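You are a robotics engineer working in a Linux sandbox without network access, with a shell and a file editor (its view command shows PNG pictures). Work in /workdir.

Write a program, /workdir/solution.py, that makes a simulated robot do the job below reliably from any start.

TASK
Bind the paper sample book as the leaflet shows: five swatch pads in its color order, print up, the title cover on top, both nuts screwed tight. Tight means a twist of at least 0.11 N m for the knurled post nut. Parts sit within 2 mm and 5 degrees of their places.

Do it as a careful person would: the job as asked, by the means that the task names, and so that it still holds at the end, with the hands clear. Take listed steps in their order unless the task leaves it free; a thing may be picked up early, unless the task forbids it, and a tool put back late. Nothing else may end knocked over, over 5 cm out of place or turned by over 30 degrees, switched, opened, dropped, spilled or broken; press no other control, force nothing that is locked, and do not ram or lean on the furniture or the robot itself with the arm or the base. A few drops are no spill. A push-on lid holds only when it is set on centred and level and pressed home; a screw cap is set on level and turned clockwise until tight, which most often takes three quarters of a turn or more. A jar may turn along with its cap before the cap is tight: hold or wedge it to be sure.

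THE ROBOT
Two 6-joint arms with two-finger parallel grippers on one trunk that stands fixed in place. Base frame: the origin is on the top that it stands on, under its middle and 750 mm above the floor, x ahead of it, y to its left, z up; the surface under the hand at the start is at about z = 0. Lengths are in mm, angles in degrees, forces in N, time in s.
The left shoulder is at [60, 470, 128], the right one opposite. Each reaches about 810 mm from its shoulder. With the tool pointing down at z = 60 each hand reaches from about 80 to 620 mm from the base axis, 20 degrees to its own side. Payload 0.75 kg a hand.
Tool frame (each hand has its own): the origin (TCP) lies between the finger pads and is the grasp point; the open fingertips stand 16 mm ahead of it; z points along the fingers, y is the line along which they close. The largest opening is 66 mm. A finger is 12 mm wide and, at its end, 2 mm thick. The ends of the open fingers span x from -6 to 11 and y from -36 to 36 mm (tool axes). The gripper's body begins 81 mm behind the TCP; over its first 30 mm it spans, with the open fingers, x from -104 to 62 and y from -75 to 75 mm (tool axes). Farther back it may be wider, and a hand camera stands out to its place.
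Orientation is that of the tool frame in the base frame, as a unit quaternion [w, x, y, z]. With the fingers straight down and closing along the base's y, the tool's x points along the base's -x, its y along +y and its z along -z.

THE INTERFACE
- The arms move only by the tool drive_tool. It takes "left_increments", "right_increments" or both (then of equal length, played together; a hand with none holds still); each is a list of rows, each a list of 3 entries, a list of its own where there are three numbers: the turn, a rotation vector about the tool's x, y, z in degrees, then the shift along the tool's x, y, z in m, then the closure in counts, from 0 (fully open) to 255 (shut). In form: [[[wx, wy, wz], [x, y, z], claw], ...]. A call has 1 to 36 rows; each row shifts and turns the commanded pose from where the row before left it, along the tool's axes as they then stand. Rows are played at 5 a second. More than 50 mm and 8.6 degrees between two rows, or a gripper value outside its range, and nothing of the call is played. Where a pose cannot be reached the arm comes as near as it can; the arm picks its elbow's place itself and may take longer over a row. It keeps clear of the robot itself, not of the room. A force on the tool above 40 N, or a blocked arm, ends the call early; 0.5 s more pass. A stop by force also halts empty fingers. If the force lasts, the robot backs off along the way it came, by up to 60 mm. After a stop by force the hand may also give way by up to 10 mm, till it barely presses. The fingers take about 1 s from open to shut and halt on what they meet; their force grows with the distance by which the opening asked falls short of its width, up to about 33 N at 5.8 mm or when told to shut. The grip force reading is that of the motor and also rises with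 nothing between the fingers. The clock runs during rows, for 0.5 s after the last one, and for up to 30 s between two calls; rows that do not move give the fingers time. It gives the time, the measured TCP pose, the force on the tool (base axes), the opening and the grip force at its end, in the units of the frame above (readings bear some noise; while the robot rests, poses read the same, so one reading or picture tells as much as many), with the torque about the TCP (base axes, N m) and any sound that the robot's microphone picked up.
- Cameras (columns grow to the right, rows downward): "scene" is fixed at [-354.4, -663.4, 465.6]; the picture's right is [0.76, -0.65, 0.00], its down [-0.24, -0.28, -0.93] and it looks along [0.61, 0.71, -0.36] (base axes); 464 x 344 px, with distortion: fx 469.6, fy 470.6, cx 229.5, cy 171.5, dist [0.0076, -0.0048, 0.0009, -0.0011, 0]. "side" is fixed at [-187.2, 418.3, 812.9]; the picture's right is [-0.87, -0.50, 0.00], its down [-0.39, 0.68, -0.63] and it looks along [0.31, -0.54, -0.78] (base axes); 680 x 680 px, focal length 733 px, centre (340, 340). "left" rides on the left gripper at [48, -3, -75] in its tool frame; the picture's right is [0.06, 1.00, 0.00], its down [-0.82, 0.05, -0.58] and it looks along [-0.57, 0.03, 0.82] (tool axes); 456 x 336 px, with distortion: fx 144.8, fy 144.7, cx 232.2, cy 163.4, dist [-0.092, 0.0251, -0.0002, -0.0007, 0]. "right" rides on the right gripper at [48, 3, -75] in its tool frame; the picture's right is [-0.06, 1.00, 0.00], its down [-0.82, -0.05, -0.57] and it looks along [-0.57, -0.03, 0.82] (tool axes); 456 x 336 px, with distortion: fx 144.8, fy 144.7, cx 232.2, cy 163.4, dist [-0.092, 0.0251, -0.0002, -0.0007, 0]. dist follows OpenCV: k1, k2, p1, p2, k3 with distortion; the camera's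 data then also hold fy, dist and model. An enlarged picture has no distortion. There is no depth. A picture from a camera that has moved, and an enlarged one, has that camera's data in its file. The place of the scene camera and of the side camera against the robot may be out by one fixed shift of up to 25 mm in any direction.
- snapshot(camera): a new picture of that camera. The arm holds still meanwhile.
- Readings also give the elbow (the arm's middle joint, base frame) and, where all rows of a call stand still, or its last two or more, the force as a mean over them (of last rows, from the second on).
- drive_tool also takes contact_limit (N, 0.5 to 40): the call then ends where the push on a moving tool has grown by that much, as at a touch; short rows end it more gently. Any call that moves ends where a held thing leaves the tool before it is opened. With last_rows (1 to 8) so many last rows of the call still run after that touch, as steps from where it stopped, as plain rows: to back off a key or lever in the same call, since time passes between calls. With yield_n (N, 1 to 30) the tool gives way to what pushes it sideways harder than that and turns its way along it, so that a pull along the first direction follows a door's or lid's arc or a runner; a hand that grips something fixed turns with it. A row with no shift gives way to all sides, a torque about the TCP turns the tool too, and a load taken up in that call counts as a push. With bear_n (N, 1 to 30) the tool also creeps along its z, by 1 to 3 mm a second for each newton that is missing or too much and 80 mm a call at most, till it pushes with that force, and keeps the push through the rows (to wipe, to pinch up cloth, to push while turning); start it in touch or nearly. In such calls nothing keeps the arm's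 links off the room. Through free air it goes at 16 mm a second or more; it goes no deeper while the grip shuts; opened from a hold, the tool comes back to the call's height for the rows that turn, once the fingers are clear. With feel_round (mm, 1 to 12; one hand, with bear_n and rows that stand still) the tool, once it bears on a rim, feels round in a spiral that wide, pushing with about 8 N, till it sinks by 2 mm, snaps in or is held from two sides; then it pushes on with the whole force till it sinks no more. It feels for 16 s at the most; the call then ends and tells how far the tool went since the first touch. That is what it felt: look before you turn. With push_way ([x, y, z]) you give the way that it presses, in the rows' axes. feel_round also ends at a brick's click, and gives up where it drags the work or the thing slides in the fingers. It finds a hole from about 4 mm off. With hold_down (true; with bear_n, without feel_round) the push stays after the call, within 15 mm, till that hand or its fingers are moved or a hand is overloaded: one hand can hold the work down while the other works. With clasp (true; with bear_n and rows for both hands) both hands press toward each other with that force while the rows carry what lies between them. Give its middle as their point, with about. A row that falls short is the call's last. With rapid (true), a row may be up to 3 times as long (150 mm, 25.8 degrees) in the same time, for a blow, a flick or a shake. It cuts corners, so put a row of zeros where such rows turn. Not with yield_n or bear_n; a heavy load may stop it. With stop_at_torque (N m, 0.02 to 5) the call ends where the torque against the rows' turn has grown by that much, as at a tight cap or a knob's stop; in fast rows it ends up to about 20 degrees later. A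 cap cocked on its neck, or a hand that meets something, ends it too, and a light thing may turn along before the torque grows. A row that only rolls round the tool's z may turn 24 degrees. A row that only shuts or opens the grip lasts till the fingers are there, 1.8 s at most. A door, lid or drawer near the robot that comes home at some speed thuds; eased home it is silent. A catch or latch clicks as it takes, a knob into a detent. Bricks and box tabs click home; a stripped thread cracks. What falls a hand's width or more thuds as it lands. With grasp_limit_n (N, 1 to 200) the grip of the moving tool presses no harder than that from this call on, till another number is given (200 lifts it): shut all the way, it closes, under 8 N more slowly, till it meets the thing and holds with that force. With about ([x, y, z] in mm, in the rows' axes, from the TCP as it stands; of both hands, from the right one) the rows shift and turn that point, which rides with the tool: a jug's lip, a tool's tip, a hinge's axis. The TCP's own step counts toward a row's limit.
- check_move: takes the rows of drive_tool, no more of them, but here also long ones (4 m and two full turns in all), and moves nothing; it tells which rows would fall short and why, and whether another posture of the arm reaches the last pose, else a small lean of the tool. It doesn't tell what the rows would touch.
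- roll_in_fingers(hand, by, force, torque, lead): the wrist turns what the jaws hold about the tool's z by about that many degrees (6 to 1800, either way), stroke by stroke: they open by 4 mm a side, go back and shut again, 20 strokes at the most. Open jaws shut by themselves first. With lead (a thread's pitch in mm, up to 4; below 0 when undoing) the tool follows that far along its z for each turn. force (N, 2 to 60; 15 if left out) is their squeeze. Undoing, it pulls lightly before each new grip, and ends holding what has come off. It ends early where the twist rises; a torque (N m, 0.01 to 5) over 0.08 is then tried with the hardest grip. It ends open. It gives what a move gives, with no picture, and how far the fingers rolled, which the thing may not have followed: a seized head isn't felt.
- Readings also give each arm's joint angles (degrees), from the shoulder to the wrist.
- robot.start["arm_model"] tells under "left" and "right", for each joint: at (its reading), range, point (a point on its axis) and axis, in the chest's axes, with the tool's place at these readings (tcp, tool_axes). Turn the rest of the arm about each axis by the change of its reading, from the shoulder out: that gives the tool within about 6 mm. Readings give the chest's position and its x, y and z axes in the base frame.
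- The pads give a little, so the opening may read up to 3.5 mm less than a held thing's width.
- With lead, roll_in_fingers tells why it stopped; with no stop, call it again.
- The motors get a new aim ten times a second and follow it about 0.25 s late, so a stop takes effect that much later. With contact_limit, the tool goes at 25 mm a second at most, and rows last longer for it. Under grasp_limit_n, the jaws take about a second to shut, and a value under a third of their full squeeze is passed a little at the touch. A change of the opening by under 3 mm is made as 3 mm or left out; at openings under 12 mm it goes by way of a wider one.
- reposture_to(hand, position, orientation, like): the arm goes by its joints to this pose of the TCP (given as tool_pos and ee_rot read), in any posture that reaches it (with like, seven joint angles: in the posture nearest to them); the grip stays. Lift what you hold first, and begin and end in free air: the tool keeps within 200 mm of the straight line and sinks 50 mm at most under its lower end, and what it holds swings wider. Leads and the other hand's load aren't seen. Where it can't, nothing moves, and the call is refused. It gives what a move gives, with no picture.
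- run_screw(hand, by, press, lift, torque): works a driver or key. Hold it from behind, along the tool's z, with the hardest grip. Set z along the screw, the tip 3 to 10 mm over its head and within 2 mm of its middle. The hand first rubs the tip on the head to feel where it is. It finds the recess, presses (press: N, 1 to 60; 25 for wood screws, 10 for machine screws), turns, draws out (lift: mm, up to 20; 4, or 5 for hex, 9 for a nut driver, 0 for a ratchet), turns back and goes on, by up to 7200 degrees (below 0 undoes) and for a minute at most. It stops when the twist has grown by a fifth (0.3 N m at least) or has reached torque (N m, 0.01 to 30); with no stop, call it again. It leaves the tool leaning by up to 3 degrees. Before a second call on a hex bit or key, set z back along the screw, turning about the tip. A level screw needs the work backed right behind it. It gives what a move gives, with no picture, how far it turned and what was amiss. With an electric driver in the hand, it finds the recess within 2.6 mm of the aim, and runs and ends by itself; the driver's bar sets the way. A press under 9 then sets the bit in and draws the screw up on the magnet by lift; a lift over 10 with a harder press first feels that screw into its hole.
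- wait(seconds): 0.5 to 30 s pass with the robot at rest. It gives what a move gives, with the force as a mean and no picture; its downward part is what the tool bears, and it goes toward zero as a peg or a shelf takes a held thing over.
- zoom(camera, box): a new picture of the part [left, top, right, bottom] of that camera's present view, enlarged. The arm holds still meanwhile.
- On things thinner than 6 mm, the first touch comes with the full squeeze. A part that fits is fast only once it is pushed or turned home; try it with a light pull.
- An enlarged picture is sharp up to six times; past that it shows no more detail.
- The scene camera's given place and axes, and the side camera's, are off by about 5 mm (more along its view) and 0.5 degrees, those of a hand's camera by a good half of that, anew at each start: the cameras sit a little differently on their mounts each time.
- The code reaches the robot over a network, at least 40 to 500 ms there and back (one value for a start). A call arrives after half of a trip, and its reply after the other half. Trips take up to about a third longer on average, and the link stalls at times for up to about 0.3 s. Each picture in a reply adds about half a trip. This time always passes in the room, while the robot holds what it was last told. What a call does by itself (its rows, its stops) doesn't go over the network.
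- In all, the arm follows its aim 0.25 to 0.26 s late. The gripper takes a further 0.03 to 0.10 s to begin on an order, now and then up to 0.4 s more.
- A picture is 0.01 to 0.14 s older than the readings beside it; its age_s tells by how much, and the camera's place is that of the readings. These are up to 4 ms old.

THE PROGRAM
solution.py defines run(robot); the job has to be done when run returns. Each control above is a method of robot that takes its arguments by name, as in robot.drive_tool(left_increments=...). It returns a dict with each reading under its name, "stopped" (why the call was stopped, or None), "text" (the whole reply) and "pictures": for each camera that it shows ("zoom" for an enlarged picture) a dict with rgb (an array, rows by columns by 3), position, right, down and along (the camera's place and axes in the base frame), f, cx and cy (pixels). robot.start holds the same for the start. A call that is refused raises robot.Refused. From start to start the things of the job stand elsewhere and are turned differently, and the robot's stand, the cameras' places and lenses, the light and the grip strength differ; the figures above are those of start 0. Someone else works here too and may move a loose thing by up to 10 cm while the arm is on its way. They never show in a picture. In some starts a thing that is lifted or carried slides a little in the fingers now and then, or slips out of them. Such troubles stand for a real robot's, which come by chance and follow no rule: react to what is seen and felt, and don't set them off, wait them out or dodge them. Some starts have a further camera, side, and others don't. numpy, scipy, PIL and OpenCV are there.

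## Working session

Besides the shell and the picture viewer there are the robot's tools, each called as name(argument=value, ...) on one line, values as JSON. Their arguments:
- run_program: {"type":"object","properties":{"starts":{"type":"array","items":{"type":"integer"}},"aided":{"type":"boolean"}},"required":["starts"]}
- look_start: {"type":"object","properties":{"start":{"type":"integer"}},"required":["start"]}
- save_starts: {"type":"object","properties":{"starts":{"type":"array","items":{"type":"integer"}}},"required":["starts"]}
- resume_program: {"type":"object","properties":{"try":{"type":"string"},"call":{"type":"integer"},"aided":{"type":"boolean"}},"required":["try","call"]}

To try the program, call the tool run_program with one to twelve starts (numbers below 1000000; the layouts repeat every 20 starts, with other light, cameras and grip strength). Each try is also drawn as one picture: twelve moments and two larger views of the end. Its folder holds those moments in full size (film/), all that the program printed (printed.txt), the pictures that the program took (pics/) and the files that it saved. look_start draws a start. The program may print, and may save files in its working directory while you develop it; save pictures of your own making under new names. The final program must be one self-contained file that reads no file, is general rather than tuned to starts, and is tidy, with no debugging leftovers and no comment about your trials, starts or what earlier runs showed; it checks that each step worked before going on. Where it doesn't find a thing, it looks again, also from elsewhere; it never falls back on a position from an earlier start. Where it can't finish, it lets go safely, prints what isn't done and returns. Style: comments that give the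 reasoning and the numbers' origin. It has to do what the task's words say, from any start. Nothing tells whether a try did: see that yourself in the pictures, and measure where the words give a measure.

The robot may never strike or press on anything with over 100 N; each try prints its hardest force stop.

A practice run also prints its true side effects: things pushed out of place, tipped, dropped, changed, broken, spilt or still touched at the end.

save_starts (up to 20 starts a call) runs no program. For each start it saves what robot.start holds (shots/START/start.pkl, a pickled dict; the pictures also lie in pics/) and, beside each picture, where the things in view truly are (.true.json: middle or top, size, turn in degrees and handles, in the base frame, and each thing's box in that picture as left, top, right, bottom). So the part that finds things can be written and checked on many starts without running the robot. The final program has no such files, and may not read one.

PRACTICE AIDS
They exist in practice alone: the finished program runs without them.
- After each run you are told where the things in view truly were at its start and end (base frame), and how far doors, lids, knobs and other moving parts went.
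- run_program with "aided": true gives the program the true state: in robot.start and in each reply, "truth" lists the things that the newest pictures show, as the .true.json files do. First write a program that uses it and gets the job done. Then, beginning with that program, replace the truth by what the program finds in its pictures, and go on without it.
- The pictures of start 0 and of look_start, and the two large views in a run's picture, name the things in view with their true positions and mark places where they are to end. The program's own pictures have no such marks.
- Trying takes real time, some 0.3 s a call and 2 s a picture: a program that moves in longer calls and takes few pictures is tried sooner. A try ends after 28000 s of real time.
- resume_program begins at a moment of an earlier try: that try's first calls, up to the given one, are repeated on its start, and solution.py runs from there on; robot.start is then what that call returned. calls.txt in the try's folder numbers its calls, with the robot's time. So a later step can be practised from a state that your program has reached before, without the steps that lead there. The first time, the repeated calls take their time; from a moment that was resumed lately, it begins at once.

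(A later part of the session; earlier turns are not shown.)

run_program(starts=[300,301,304,307,310,215], aided=true)

```text
start 300: the program ran to its end; ended at 1057 s after 626 calls; force stops 0; side effects: none; picture: runs/035_start300/film.png
truly, at the start (base frame, mm): purple swatch pad middle [322.0, 190.0, 24.0], turned -87.0 degrees; green swatch pad middle [152.0, 181.0, 24.0], turned -87.0 degrees; yellow swatch pad middle [178.0, -269.0, 24.0], turned -87.0 degrees; orange swatch pad middle [348.0, -259.0, 24.0], turned 93.0 degrees; red swatch pad middle [237.0, 186.0, 24.0], turned 93.0 degrees; title cover middle [335.0, -34.0, 21.0], turned -87.0 degrees; knurled post nut middle [69.0, -178.0, 7.0], turned 37.0 degrees; knurled post nut middle [112.0, -164.0, 7.0], turned -123.0 degrees; sample book board middle [250.0, -39.0, 10.0], turned -87.0 degrees; back cover middle [225.0, -40.0, 38.0], turned -87.0 degrees; white swatch pad middle [263.0, -264.0, 24.0], turned -87.0 degrees; leaflet middle [530.0, -65.0, 133.0], turned -86.0 degrees
truly, at the end (base frame, mm): purple swatch pad middle [225.0, -39.0, 18.0], turned -87.0 degrees; green swatch pad middle [225.0, -40.0, 26.0], turned -87.0 degrees; yellow swatch pad middle [225.0, -39.0, 34.0], turned -87.0 degrees; orange swatch pad middle [224.0, -40.0, 42.0], turned -87.0 degrees; red swatch pad middle [225.0, -39.0, 50.0], turned -87.0 degrees; title cover middle [224.0, -39.0, 56.0], turned -87.0 degrees; knurled post nut middle [69.0, -178.0, 7.0], turned 37.0 degrees; knurled post nut middle [112.0, -164.0, 7.0], turned -123.0 degrees; back cover middle [225.0, -40.0, 38.0], turned -87.0 degrees; sample book board middle [250.0, -39.0, 10.0], turned -87.0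 degrees; white swatch pad middle [263.0, -267.0, 24.0], turned -87.0 degrees; leaflet middle [530.0, -65.0, 133.0], turned -86.0 degrees
The leaflet's order, from the bottom up: purple, green, yellow, orange, red
A step has to be done again: dropped
A step has to be done again: the right arm was stopped: stopped in row 25 (right hand): the held thing left the tool; the commanded pose is now the measured one
A step has to be done again: the right arm was stopped: stopped in row 6 (right hand): the held thing left the tool; the commanded pose is now the measured one
A step has to be done again: the left arm was stopped: stopped in row 9 (left hand): the held thing left the tool; the commanded pose is now the measured one
A step has to be done again: dropped

start 301: the program ran to its end; ended at 962 s after 647 calls; force stops 0; side effects: none; picture: runs/035_start301/film.png
truly, at the start (base frame, mm): purple swatch pad middle [372.0, 240.0, 24.0], turned -87.0 degrees; green swatch pad middle [202.0, 231.0, 24.0], turned -87.0 degrees; yellow swatch pad middle [228.0, -219.0, 24.0], turned -87.0 degrees; orange swatch pad middle [398.0, -209.0, 24.0], turned 93.0 degrees; red swatch pad middle [287.0, 236.0, 24.0], turned 93.0 degrees; title cover middle [385.0, 16.0, 21.0], turned -87.0 degrees; knurled post nut middle [138.0, 66.0, 7.0], turned 7.0 degrees; knurled post nut middle [187.0, 7.0, 19.0], turned 41.0 degrees; back cover middle [275.0, 10.0, 38.0], turned -87.0 degrees; sample book board middle [300.0, 11.0, 10.0], turned -87.0 degrees; white swatch pad middle [313.0, -214.0, 24.0], turned -87.0 degrees; leaflet middle [606.0, 36.0, 133.0], turned -79.0 degrees; tied bouquet middle [563.0, 672.0, 221.0], turned -90.0 degrees
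truly, at the end (base frame, mm): purple swatch pad middle [276.0, 9.0, 18.0], turned -86.0 degrees; green swatch pad middle [276.0, 9.0, 26.0], turned -86.0 degrees; yellow swatch pad middle [276.0, 10.0, 34.0], turned -87.0 degrees; orange swatch pad middle [275.0, 9.0, 42.0], turned -86.0 degrees; red swatch pad middle [276.0, 10.0, 50.0], turned -86.0 degrees; title cover middle [276.0, 9.0, 56.0], turned -86.0 degrees; knurled post nut middle [138.0, 66.0, 7.0], turned 7.0 degrees; knurled post nut middle [187.0, 7.0, 19.0], turned 41.0 degrees; back cover middle [276.0, 10.0, 38.0], turned -86.0 degrees; sample book board middle [300.0, 11.0, 10.0], turned -87.0 degrees; white swatch pad middle [313.0, -214.0, 24.0], turned -87.0 degrees; leaflet middle [606.0, 36.0, 133.0], turned -79.0 degrees
The leaflet's order, from the bottom up: purple, green, yellow, orange, red
A step has to be done again: dropped
A step has to be done again: dropped
A step has to be done again: dropped
A step has to be done again: dropped
A step has to be done again: dropped
A step has to be done again: dropped

start 304: the program ran to its end; ended at 923 s after 532 calls; force stops 0; side effects: none; picture: runs/035_start304/film.png
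truly, at the start (base frame, mm): purple swatch pad middle [372.0, 240.0, 24.0], turned -87.0 degrees; green swatch pad middle [202.0, 231.0, 24.0], turned -87.0 degrees; yellow swatch pad middle [228.0, -219.0, 24.0], turned -87.0 degrees; orange swatch pad middle [398.0, -209.0, 24.0], turned 93.0 degrees; red swatch pad middle [287.0, 236.0, 24.0], turned 93.0 degrees; title cover middle [385.0, 16.0, 21.0], turned -87.0 degrees; knurled post nut middle [159.0, -105.0, 7.0], turned -148.0 degrees; knurled post nut middle [186.0, -57.0, 19.0], turned -168.0 degrees; white swatch pad middle [313.0, -214.0, 24.0], turned -87.0 degrees; back cover middle [275.0, 10.0, 38.0], turned -87.0 degrees; sample book board middle [300.0, 11.0, 10.0], turned -87.0 degrees; leaflet middle [572.0, -8.0, 133.0], turned -88.0 degrees
truly, at the end (base frame, mm): purple swatch pad middle [276.0, 10.0, 18.0], turned -87.0 degrees; green swatch pad middle [276.0, 10.0, 26.0], turned -87.0 degrees; yellow swatch pad middle [277.0, 10.0, 34.0], turned -87.0 degrees; orange swatch pad middle [276.0, 10.0, 42.0], turned -86.0 degrees; red swatch pad middle [276.0, 10.0, 50.0], turned -86.0 degrees; title cover middle [276.0, 10.0, 56.0], turned -87.0 degrees; knurled post nut middle [159.0, -105.0, 7.0], turned -148.0 degrees; knurled post nut middle [186.0, -57.0, 19.0], turned -168.0 degrees; back cover middle [276.0, 10.0, 38.0], turned -87.0 degrees; sample book board middle [300.0, 11.0, 10.0], turned -87.0 degrees; white swatch pad middle [313.0, -214.0, 24.0], turned -87.0 degrees; leaflet middle [572.0, -8.0, 133.0], turned -88.0 degrees
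The leaflet's order, from the bottom up: purple, green, yellow, orange, red
A step has to be done again: dropped
A step has to be done again: dropped
A step has to be done again: the right arm was stopped: stopped in row 9 (right hand): the held thing left the tool; the commanded pose is now the measured one
A step has to be done again: dropped
A step has to be done again: dropped

start 307: the program ran to its end; ended at 1314 s after 764 calls; force stops 0; side effects: none; picture: runs/035_start307/film.png
truly, at the start (base frame, mm): purple swatch pad middle [372.0, 190.0, 24.0], turned -87.0 degrees; green swatch pad middle [202.0, 181.0, 24.0], turned -87.0 degrees; yellow swatch pad middle [228.0, -269.0, 24.0], turned -87.0 degrees; orange swatch pad middle [398.0, -259.0, 24.0], turned 93.0 degrees; red swatch pad middle [287.0, 186.0, 24.0], turned 93.0 degrees; title cover middle [385.0, -34.0, 21.0], turned -87.0 degrees; knurled post nut middle [185.0, -80.0, 19.0], turned -72.0 degrees; knurled post nut middle [140.0, -57.0, 7.0], turned -12.0 degrees; white swatch pad middle [313.0, -264.0, 24.0], turned -87.0 degrees; back cover middle [275.0, -40.0, 38.0], turned -87.0 degrees; sample book board middle [300.0, -39.0, 10.0], turned -87.0 degrees; leaflet middle [585.0, -95.0, 133.0], turned -82.0 degrees
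truly, at the end (base frame, mm): purple swatch pad middle [273.0, -38.0, 18.0], turned -87.0 degrees; green swatch pad middle [273.0, -38.0, 26.0], turned -87.0 degrees; yellow swatch pad middle [274.0, -38.0, 34.0], turned -87.0 degrees; orange swatch pad middle [274.0, -38.0, 42.0], turned -87.0 degrees; red swatch pad middle [274.0, -39.0, 50.0], turned -87.0 degrees; title cover middle [347.0, -41.0, 18.0], turned -87.0 degrees; knurled post nut middle [183.0, -78.0, 19.0], turned -72.0 degrees; knurled post nut middle [140.0, -57.0, 7.0], turned -12.0 degrees; white swatch pad middle [311.0, -261.0, 24.0], turned -87.0 degrees; back cover middle [274.0, -39.0, 38.0], turned -87.0 degrees; sample book board middle [297.0, -36.0, 10.0], turned -87.0 degrees; leaflet middle [585.0, -95.0, 133.0], turned -82.0 degrees; tied bouquet middle [563.0, 622.0, 221.0], turned -90.0 degrees
The leaflet's order, from the bottom up: purple, green, yellow, orange, red
A step has to be done again: dropped
A step has to be done again: dropped
A step has to be done again: dropped
A step has to be done again: dropped
A step has to be done again: dropped
A step has to be done again: the fingers missed the title cover
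A step has to be done again: the fingers missed the title cover
A step has to be done again: the fingers missed the title cover
A step has to be done again: the left arm cannot reach [ 452. -192.  119.]
A step has to be done again: the title cover is not where it was seen
Giving up: no success in 6 attempts
Not done: the title cover, one nut, the other nut

start 310: the program ran to its end; ended at 1241 s after 753 calls; force stops 0; side effects: none; picture: runs/035_start310/film.png
truly, at the start (base frame, mm): purple swatch pad middle [322.0, 190.0, 24.0], turned -87.0 degrees; green swatch pad middle [152.0, 181.0, 24.0], turned -87.0 degrees; yellow swatch pad middle [178.0, -269.0, 24.0], turned -87.0 degrees; orange swatch pad middle [348.0, -259.0, 24.0], turned 93.0 degrees; red swatch pad middle [237.0, 186.0, 24.0], turned 93.0 degrees; title cover middle [335.0, -34.0, 21.0], turned -87.0 degrees; knurled post nut middle [156.0, -83.0, 19.0], turned 144.0 degrees; knurled post nut middle [140.0, -153.0, 19.0], turned -176.0 degrees; leaflet middle [529.0, -131.0, 133.0], turned -88.0 degrees; white swatch pad middle [263.0, -264.0, 24.0], turned -87.0 degrees; sample book board middle [250.0, -39.0, 10.0], turned -87.0 degrees; back cover middle [225.0, -40.0, 38.0], turned -87.0 degrees
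truly, at the end (base frame, mm): purple swatch pad middle [226.0, -40.0, 18.0], turned -87.0 degrees; green swatch pad middle [226.0, -40.0, 26.0], turned -87.0 degrees; yellow swatch pad middle [226.0, -40.0, 34.0], turned -87.0 degrees; orange swatch pad middle [226.0, -40.0, 42.0], turned -87.0 degrees; red swatch pad middle [226.0, -40.0, 50.0], turned -87.0 degrees; title cover middle [226.0, -40.0, 56.0], turned -86.0 degrees; knurled post nut middle [156.0, -83.0, 19.0], turned 144.0 degrees; knurled post nut middle [140.0, -153.0, 19.0], turned -176.0 degrees; back cover middle [226.0, -40.0, 38.0], turned -87.0 degrees; sample book board middle [250.0, -39.0, 10.0], turned -87.0 degrees; white swatch pad middle [263.0, -264.0, 24.0], turned -87.0 degrees; leaflet middle [529.0, -131.0, 133.0], turned -88.0 degrees; tied bouquet middle [513.0, 622.0, 221.0], turned -90.0 degrees; glass jar middle [497.0, 615.0, 79.0], turned -90.0 degrees
The leaflet's order, from the bottom up: purple, green, yellow, orange, red
A step has to be done again: dropped
A step has to be done again: dropped
A step has to be done again: dropped
A step has to be done again: the left arm was stopped: stopped in row 22 (left hand): the held thing left the tool; the commanded pose is now the measured one
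A step has to be done again: the left arm was stopped: stopped in row 9 (left hand): the held thing left the tool; the commanded pose is now the measured one
A step has to be done again: dropped

start 215: the program ran to its end; ended at 547 s after 337 calls; force stops 0; side effects: none; picture: runs/035_start215/film.png
truly, at the start (base frame, mm): purple swatch pad middle [322.0, 190.0, 24.0], turned -87.0 degrees; green swatch pad middle [152.0, 181.0, 24.0], turned -87.0 degrees; yellow swatch pad middle [178.0, -269.0, 24.0], turned -87.0 degrees; orange swatch pad middle [348.0, -259.0, 24.0], turned 93.0 degrees; red swatch pad middle [237.0, 186.0, 24.0], turned 93.0 degrees; title cover middle [335.0, -34.0, 21.0], turned -87.0 degrees; knurled post nut middle [108.0, -162.0, 7.0], turned 45.0 degrees; knurled post nut middle [89.0, -40.0, 7.0], turned -19.0 degrees; white swatch pad middle [263.0, -264.0, 24.0], turned -87.0 degrees; sample book board middle [250.0, -39.0, 10.0], turned -87.0 degrees; back cover middle [225.0, -40.0, 38.0], turned -87.0 degrees; leaflet middle [553.0, -56.0, 133.0], turned -96.0 degrees
truly, at the end (base frame, mm): purple swatch pad middle [225.0, -41.0, 19.0], turned -87.0 degrees; green swatch pad middle [135.0, 181.0, 24.0], turned -95.0 degrees; yellow swatch pad middle [178.0, -269.0, 24.0], turned -87.0 degrees; orange swatch pad middle [348.0, -259.0, 24.0], turned 93.0 degrees; red swatch pad middle [237.0, 186.0, 24.0], turned 93.0 degrees; title cover middle [335.0, -34.0, 21.0], turned -87.0 degrees; knurled post nut middle [108.0, -162.0, 7.0], turned 45.0 degrees; knurled post nut middle [89.0, -40.0, 7.0], turned -19.0 degrees; white swatch pad middle [263.0, -264.0, 24.0], turned -87.0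 degrees; back cover middle [225.0, -41.0, 38.0], turned -87.0 degrees; sample book board middle [250.0, -39.0, 10.0], turned -87.0 degrees; leaflet middle [553.0, -56.0, 133.0], turned -96.0 degrees; tied bouquet middle [513.0, 622.0, 221.0], turned -90.0 degrees
The leaflet's order, from the bottom up: purple, green, yellow, orange, red
A step has to be done again: dropped
A step has to be done again: dropped
A step has to be done again: the left arm was stopped: stopped in row 3 (left hand): the held thing left the tool; the commanded pose is now the measured one
A step has to be done again: the fingers missed the green pad
A step has to be done again: the fingers missed the green pad
A step has to be done again: the fingers missed the green pad
A step has to be done again: the left arm was stopped: stopped in row 2 (left hand): the held thing left the tool; the commanded pose is now the measured one
Giving up: no success in 6 attempts
Not done: the green pad, the yellow pad, the orange pad, the red pad, the title cover, one nut, the other nut
```

```bash
cd /workdir && ls && wc -l src/*.py && cat all.sh mk.sh && ls runs | tail -20
```

```text
__pycache__
all.sh
c1.py
dv.py
ed.py
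err.pkl
explib.py
f1.py
f2.py
kin0.py
lg.py
m1.py
m2.pkl
m2.py
m3.npy
m3.py
m4.py
mk.sh
mkres.py
mont.py
pics
runs
shots
sol_full.py
solution.py
src
src_ctx3
src_ctx5
src_ctx6
st.py
start0
summ.py
t1.py
t10.py
t11.py
t12.py
t13.py
t14.py
t15.py
t16.py
t17.py
t18.py
t19.py
t2.py
t20.py
t21.py
t22.py
t23.py
t24.py
t25.py
t26.py
t3.py
t30.py
t31.py
t32.py
t33.py
t4.py
t5.py
t6.py
t7.py
t8.py
t9.py
tr.sh
u1.py
u2.py
u3.py
u4.py
u5.py
u6.py
u7.py
u8.py
u9.py
v
vis0.py
    66 src/a_geom.py
   275 src/b_arm.py
   410 src/c_see.py
   207 src/d_hand.py
    29 src/dev.py
   224 src/e_book.py
   192 src/f_nut.py
   270 src/g_job.py
    35 src/x1.py
    35 src/x10.py
     5 src/x11.py
    20 src/x12.py
    29 src/x13.py
    89 src/x2.py
    22 src/x3.py
    33 src/x4.py
    44 src/x5.py
    28 src/x6.py
    92 src/x7.py
    20 src/x8.py
    11 src/x9.py
    15 src/xr.py
  2151 total
#!/bin/bash
/workdir/mk.sh src/e_book.py src/f_nut.py src/g_job.py
#!/bin/bash
# usage: mk.sh tail...   -> solution.py (dev build)
cd /workdir; cat src/a_geom.py src/b_arm.py src/c_see.py src/d_hand.py "$@" src/dev.py > solution.py; python3 -m py_compile solution.py
027_start206
027_start208
027_start212
027_start213
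027_start215
027_start216
028_start208
029_start208
030_start213
031_start208
032_start208
033_start201
034_start204
034_start216
035_start215
035_start300
035_start301
035_start304
035_start307
035_start310
```

```bash
cd /workdir && cat src/a_geom.py src/b_arm.py
```

```text
import cv2
import numpy as np
from scipy.optimize import least_squares
from scipy.spatial.transform import Rotation


# ---------------------------------------------------------------- poses (4 x 4 matrices; mm and degrees)

def pose(position=(0, 0, 0), turn=(0, 0, 0)):
    """A pose from a position and a rotation vector (or a rotation matrix)."""
    T = np.eye(4)
    T[:3, :3] = turn if np.ndim(turn) == 2 else Rotation.from_rotvec(turn, degrees=True).as_matrix()
    T[:3, 3] = position
    return T


def inverse(T):
    return pose(-T[:3, :3].T @ T[:3, 3], T[:3, :3].T)


def apply(T, points):
    return np.asarray(points, float) @ T[:3, :3].T + T[:3, 3]


def turn_of(T):
    return Rotation.from_matrix(T[:3, :3]).as_rotvec(degrees=True)


def difference(A, B):
    """Shift and turn that lead from pose B to pose A, in the axes that both are given in."""
    return np.r_[A[:3, 3] - B[:3, 3], turn_of(A @ inverse(B))]


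def heading(T):
    return np.degrees(np.arctan2(T[1, 0], T[0, 0]))


def lean(T):
    """Angle between a thing's z axis and the vertical."""
    return np.degrees(np.arccos(np.clip(T[2, 2], -1, 1)))


def level(height):
    return pose((0, 0, height))


def raised(T, height):
    return level(height) @ T


def backed(tool, way):
    return tool @ level(-way)


def flat(T, height):
    """A pose laid level at that height."""
    return pose((*T[:2, 3], height), (0, 0, heading(T)))


def pointing_down(position, yaw, tilt=0):
    """Tool pose with its x axis (the camera's side) toward yaw; a tilt above 0 lifts that side."""
    return pose(position, (0, 0, yaw)) @ pose(turn=(180, 0, 0)) @ pose(turn=(0, tilt, 0))


def unit(v):
    return v / np.linalg.norm(v, axis=-1, keepdims=True)


class Trouble(Exception):
    """A step did not work; the caller may try it another way."""


# ---------------------------------------------------------------- one arm

class Arm:
    """Moves one arm. All poses here are as its motors read them.

    Each joint trails its command by a friction band, and breaks loose in jumps of 0.2 to 0.6 degrees
    (1 to 3 mm at the tool). So the command is set ahead of the goal by the lag that the joint showed
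    last, and exact places are reached with a short run-up, on which the joints slide instead of jump.
    """

    JOINTS = [0, 1, 3, 4, 5, 6]                             # the third of the seven readings is no joint
    BAND = np.array([0.16, 1.15, 0.4, 0.12, 0.22, 0.2])     # half the friction band, measured (degrees)
    SAG = np.array([0, -1.3, -0.3, 0, 0, 0])                # the band's middle, from the arm's weight
    RUN_UP = np.array([0.8, 3.4, 1.8, 1.3, -1.6, 1.5])      # wider than the bands; signs as in a descent
    EASE = [1, 1, 0.65, 0.35, 0.12, 0, 0, 0]                # a run-up, row by row
    SHOULDER = np.arange(6) == 1
    STIFFNESS = 3300.0                                      # the shoulder's, in N mm for a degree
    OPENING = 66.0

    def __init__(self, robot, hand):
        self.robot, self.hand = robot, hand
        model = robot.start["arm_model"][hand]
        chest = np.array(robot.start["chest position"])
        self.zero = np.array(model["at"])[self.JOINTS]
        self.limits = np.array(model["range"])[self.JOINTS]
        self.points = np.array(model["point"])[self.JOINTS] + chest
        self.axes = unit(np.array(model["axis"])[self.JOINTS])
        self.tool = pose(np.array(model["tcp"]) + chest,
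                         Rotation.from_matrix(np.array(model["tool_axes"]).T).as_matrix())
        self.shoulder = self.points[1]
        self.side = np.sign(self.shoulder[1])
        self.claw = 0
        self.bend = np.zeros(6)             # by so much the joints truly stand off their readings
        self.read(robot.start)
        self.aim = self.q.copy()            # the joints' command, as far as it is known
        self.middle = np.zeros(6)           # command minus reading in the middle of the friction band
        self.run_in = False                 # whether a run-up has shown the band's lower edge at this place

    def read(self, reply):
        w, x, y, z = reply[self.hand + "_ee_rot"]
        self.as_read = pose(reply[self.hand + "_tool_pos"], Rotation.from_quat([x, y, z, w]).as_matrix())
        # The joint readings have only 0.1 degrees (0.9 mm at the tool), the tool's place is finer.
        self.q = self.solve(self.as_read, np.array(reply[self.hand + "_joint angles"])[self.JOINTS], bent=False)
        self.width = reply[self.hand + "_gripper_width"]
        self.force = np.array(reply[self.hand + "_wrist_force"])
        self.reply, self.rested = reply, False

    @property
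    def at(self):
        return self.forward(self.q)

    def chain(self, q, bent=True):
        """The tool's pose at these joint angles, and how it changes for a degree of each joint."""
        T, axes, points = np.eye(4), [], []
        turns = Rotation.from_rotvec(self.axes * (q - self.zero)[:, None], degrees=True).as_matrix()
        for axis, point, R in zip(self.axes, self.points, turns):
            axes.append(T[:3, :3] @ axis)
            points.append(apply(T, point))
            T = T @ pose(point - R @ point, R)
        T = T @ self.tool
        if bent:
            T[:3, :3] = pose(turn=self.bend @ axes)[:3, :3] @ T[:3, :3]
        return T, np.vstack([np.radians(np.cross(axes, T[:3, 3] - points)).T, np.transpose(axes)])

    def forward(self, q, bent=True):
        return self.chain(q, bent)[0]

    def solve(self, T, q, bent=True):
        q = np.array(q, float)
        for _ in range(60):
            now, J = self.chain(q, bent)
            miss = difference(T, now)
            if np.abs(miss).max() < 1e-3:
                break
            step = np.linalg.solve(J.T @ J + 1e-4 * np.eye(6), J.T @ miss)
            q += step / max(1, np.abs(step).max() / 20)
        return q

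    def joints_for(self, T):
        """Joint angles for a pose, elbow up, or None if it is out of reach.

        The margins leave room for the friction bands, and keep the elbow off its stretched place."""
        toward = T[:3, 3] - self.shoulder
        swing = -self.side * np.degrees(np.arctan2(toward[1], toward[0]))
        q = np.array([swing, 15, 80, 0, 80, 0])
        q[5] = (turn_of(inverse(self.forward(q)) @ T)[2]) * np.sign(self.axes[5] @ self.tool[:3, 2])
        q = self.solve(T, q)
        q[5] = (q[5] + 180) % 360 - 180
        margin = np.array([4, 4, 14, 4, 4, 4])
        inside = np.all((q > self.limits[:, 0] + margin) & (q < self.limits[:, 1] - margin))
        return q if inside and np.abs(difference(T, self.forward(q))).max() < 0.1 else None

    def reaches(self, *poses):
        return all(self.joints_for(T) is not None for T in poses)

    def row(self, start, end):
        step = inverse(self.forward(start, bent=False)) @ self.forward(end, bent=False)
        return [turn_of(step).tolist(), (step[:3, 3] / 1000).tolist(), int(self.claw)]

    def rows(self, path):
        """The rows that take the command through these joint angles, each with the angles at its end."""
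        last = self.aim
        for q in path:
            way = difference(self.forward(q), self.forward(last))
            turn = max(np.linalg.norm(way[3:]), abs(q[5] - last[5]))
            count = 1 + int(max(np.linalg.norm(way[:3]) / 46, turn / 8))    # a row's limits
            for end in np.linspace(last, q, count + 1)[1:]:
                yield self.row(last, end), end
                last = end

    def clears(self, T):
        """Whether the tool can come down to a pose without meeting the robot's own stand."""
        above, there = self.joints_for(raised(T, 90)), self.joints_for(raised(T, -8))
        if above is None or there is None:
            return False
        path = [*np.linspace(self.q, above, 4), there]
        rows = [self.row(start, end) for start, end in zip(path, path[1:])]
        return "fall short" not in self.robot.check_move(**{self.hand + "_increments": rows})["text"]

    def play(self, path, **options):
        """Sends a list of joint commands. Returns why the call was stopped, or None."""
        steps = list(self.rows(path))
        for first in range(0, len(steps), 36):
            rows, ends = zip(*steps[first:first + 36])
            self.read(self.robot.drive_tool(**{self.hand + "_increments": list(rows)}, **options))
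            self.aim = ends[-1]
            if self.reply["stopped"]:
                self.lose_aim()
                return self.reply["stopped"]
        return None

    def play_through(self, path):
        stopped = self.play(path)
        if stopped:
            raise Trouble("the %s arm was stopped: %s" % (self.hand, stopped))

    def lose_aim(self):
        """After a move that the robot ended or made by itself the command is near the reading."""
        self.aim, self.middle, self.run_in = self.q.copy(), self.SAG.copy(), False

    def line(self, goal, step):
        """Joint angles along the straight way from here to a pose, starting and ending gently."""
        end = self.joints_for(goal)
        if end is None:
            raise Trouble("the %s arm cannot reach %s" % (self.hand, np.round(goal[:3, 3])))
        way = difference(goal, self.at)
        turn = max(np.abs(end - self.q)[3:].max(), np.linalg.norm(way[3:]))
        count = int(np.ceil(max(np.linalg.norm(way[:3]) / step, turn / 6.5))) + 2
        speed = np.minimum(np.minimum(np.arange(count) + 1, count - np.arange(count)), 2)
        path = []
        for part in np.cumsum(speed) / speed.sum():
            between = self.q + part * (end - self.q)
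            T = self.forward(between)
            T[:3, 3] = goal[:3, 3] - (1 - part) * way[:3]
            path.append(self.solve(T, between))
        return path

    def move(self, goal, step=35):
        """Drives straight to a pose in free air, each joint's command ahead by its lag; learns the lags anew."""
        commands, start, last = [], self.q.copy(), self.q
        way = np.clip((self.aim - self.q - self.middle) / self.BAND, -1, 1)
        for q in self.line(goal, step):
            way = np.clip(way + (q - last) / 0.1, -1, 1)
            commands.append(q + self.middle + way * self.BAND)
            last = q
        self.play_through(commands + commands[-1:])
        sliding = (np.abs(way) == 1) & ((self.q - start) * way > 0.5)
        self.middle[sliding] = (self.aim - self.q - way * self.BAND)[sliding]
        self.run_in = False

    def run_up(self, goal, joints, gain):
        """Backs the chosen joints off and slides them to their goal; learns from what they miss it by.

        All commands end in the middle of their bands, where the next rows' scatter moves the joints least."""
        side = joints * np.sign(self.RUN_UP) * self.BAND
        rest = np.where(joints, goal, self.q) + self.middle
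        self.play_through([rest + side - joints * self.RUN_UP * part for part in self.EASE] + [rest])
        self.middle += gain * joints * (goal - self.q)

    def hover(self, goal, height, points, tolerance):
        """Comes to rest so far over a pose that the shoulder joint alone can bring the tool down to it.

        points (tool frame) are to arrive within the tolerance, sideways. The wrist joints make up for what
        the big joints miss, as their levers are short. Each run-up scatters by about 0.4 mm, so it is
        repeated till one is good. Returns the shoulder's angle at the pose."""
        q = self.solve(goal, self.q)
        above = q + self.SHOULDER * height / self.chain(q)[1][2, 1]

        def misses(wrist=(0, 0, 0)):
            there = self.forward(np.where(self.SHOULDER, q, self.q + np.r_[0, 0, 0, wrist]))
            return (apply(there, points) - apply(goal, points))[:, :2]

        def too_high():
            return np.min(apply(self.at, points)[:, 2] - apply(goal, points)[:, 2]) - height

        if np.abs(difference(self.forward(above), self.at)).max() > 6:
            self.move(raised(self.forward(above), 10))
        for attempt in range(24):
            gain = max(1 / (1 + attempt), 0.3)
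            nudge = least_squares(lambda x: np.r_[misses(x).ravel(), 0.1 * x], np.zeros(3)).x
            if not (self.run_in and -1.5 < too_high() < 2.5 and np.abs(nudge).max() < 0.9):
                self.run_up(above, np.ones(6, bool), gain)
                self.run_in = True
            elif np.linalg.norm(misses(), axis=1).max() > tolerance * (1 + attempt / 24):
                need = np.abs(nudge) / [1, 1, 3]        # the last joint's lever is the shortest
                self.run_up(self.q + np.r_[0, 0, 0, nudge], np.r_[0, 0, 0, need] > 0.4 * need.max(), gain)
            else:
                break
        self.note('hover', attempt, np.linalg.norm(misses(), axis=1).max(), too_high())  #DEV
        return q[1]

    def sink(self, angle, further=0.0):
        """Lowers the tool by the shoulder joint alone, in one row, to that angle and so many mm further."""
        angle += self.middle[1] + self.BAND[1] - further / self.chain(self.q)[1][2, 1]
        self.play_through([np.where(self.SHOULDER, angle, self.aim)] * 2)

    def shake_toward(self, goal, width=1.0):
        """Leans toward a near pose that something may block, while the wrist circles and comes to rest.

        The arm's spring is 0.75 N for each mm that the goal lies beyond the block; the circles are 2 mm wide."""
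        q = self.solve(goal, self.q)
        rest = q + self.middle + np.sign(q - self.q) * self.BAND * [0, 1, 1, 0, 0, 0]
        phase = np.radians(72 * np.arange(12))[:, None]
        circles = np.c_[np.zeros((12, 3)), 0.9 * np.cos(phase), 0.9 * np.sin(phase), 1.2 * np.sin(0.7 * phase)]
        self.play_through(rest + width * circles * np.clip(np.linspace(2, 0, 12), 0, 1)[:, None])

    def touch_down(self, goal):
        """Lowers the tool toward a pose that may be 10 mm out, till it meets something; then eases off.

        A folded arm is stiff (4 N/mm), so the force tells; a stretched one is soft, and stays behind its command."""
        forces = []
        for height in range(12, -15, -3):
            q = self.solve(raised(goal, height), self.q)
            self.play_through([q + self.middle + np.sign(q - self.q) * self.BAND] * 2)
            forces.append(self.force[2])
            P('    touch', height, self.at[2, 3] - goal[2, 3], self.force)  #DEV
            if height < 9 and (self.at[2, 3] - goal[2, 3] > height + 4.5 or forces[-1] > np.median(forces) + 5):
                break
        self.ease_off()

    def ease_off(self):
        """Takes the arm's push off a thing, but does not turn it back."""
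        self.play_through([np.r_[(self.q + self.middle)[:5], self.aim[5]]])

    def roll(self, by, press=None, **options):
        """Turns the last joint, clockwise from above, and bears down with so many N meanwhile.

        Returns why the call was stopped, or None."""
        start, joint = self.aim.copy(), (np.arange(6) == 5) * np.sign(self.axes[5] @ self.tool[:3, 2])
        if press is not None:
            lever = -np.degrees(self.chain(self.q)[1][2, 1])
            start[1] = self.q[1] + self.middle[1] + self.BAND[1] + press * lever / self.STIFFNESS
        count = max(int(np.ceil(abs(by) / (8 if press is None else 5))), 1)     # a stop comes two rows late
        return self.play(np.linspace(start, start + by * joint, 1 + count)[1:], **options)

    def level(self, thing):
        """Corrects the bend of the wrist by a thing (tool frame) that is known to lie level."""
        for _ in range(2):
            T, J = self.chain(self.q)
            turn = np.degrees(np.cross((T @ thing)[:3, 2], (0, 0, 1)))
            self.bend[3:5] += np.linalg.lstsq(J[3:5, 3:5], turn[:2], rcond=0.1)[0]

    def grip(self, width, force=None):
        """Sets the opening, or shuts (width 0) with that force."""
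        self.claw = round(255 * (1 - width / self.OPENING))
        self.play([self.aim] * 3, **({"grasp_limit_n": force} if force else {}))

    def note(self, *a):  #DEV
        if hasattr(self.robot, 'calls'): self.robot.note(*a)  #DEV
```

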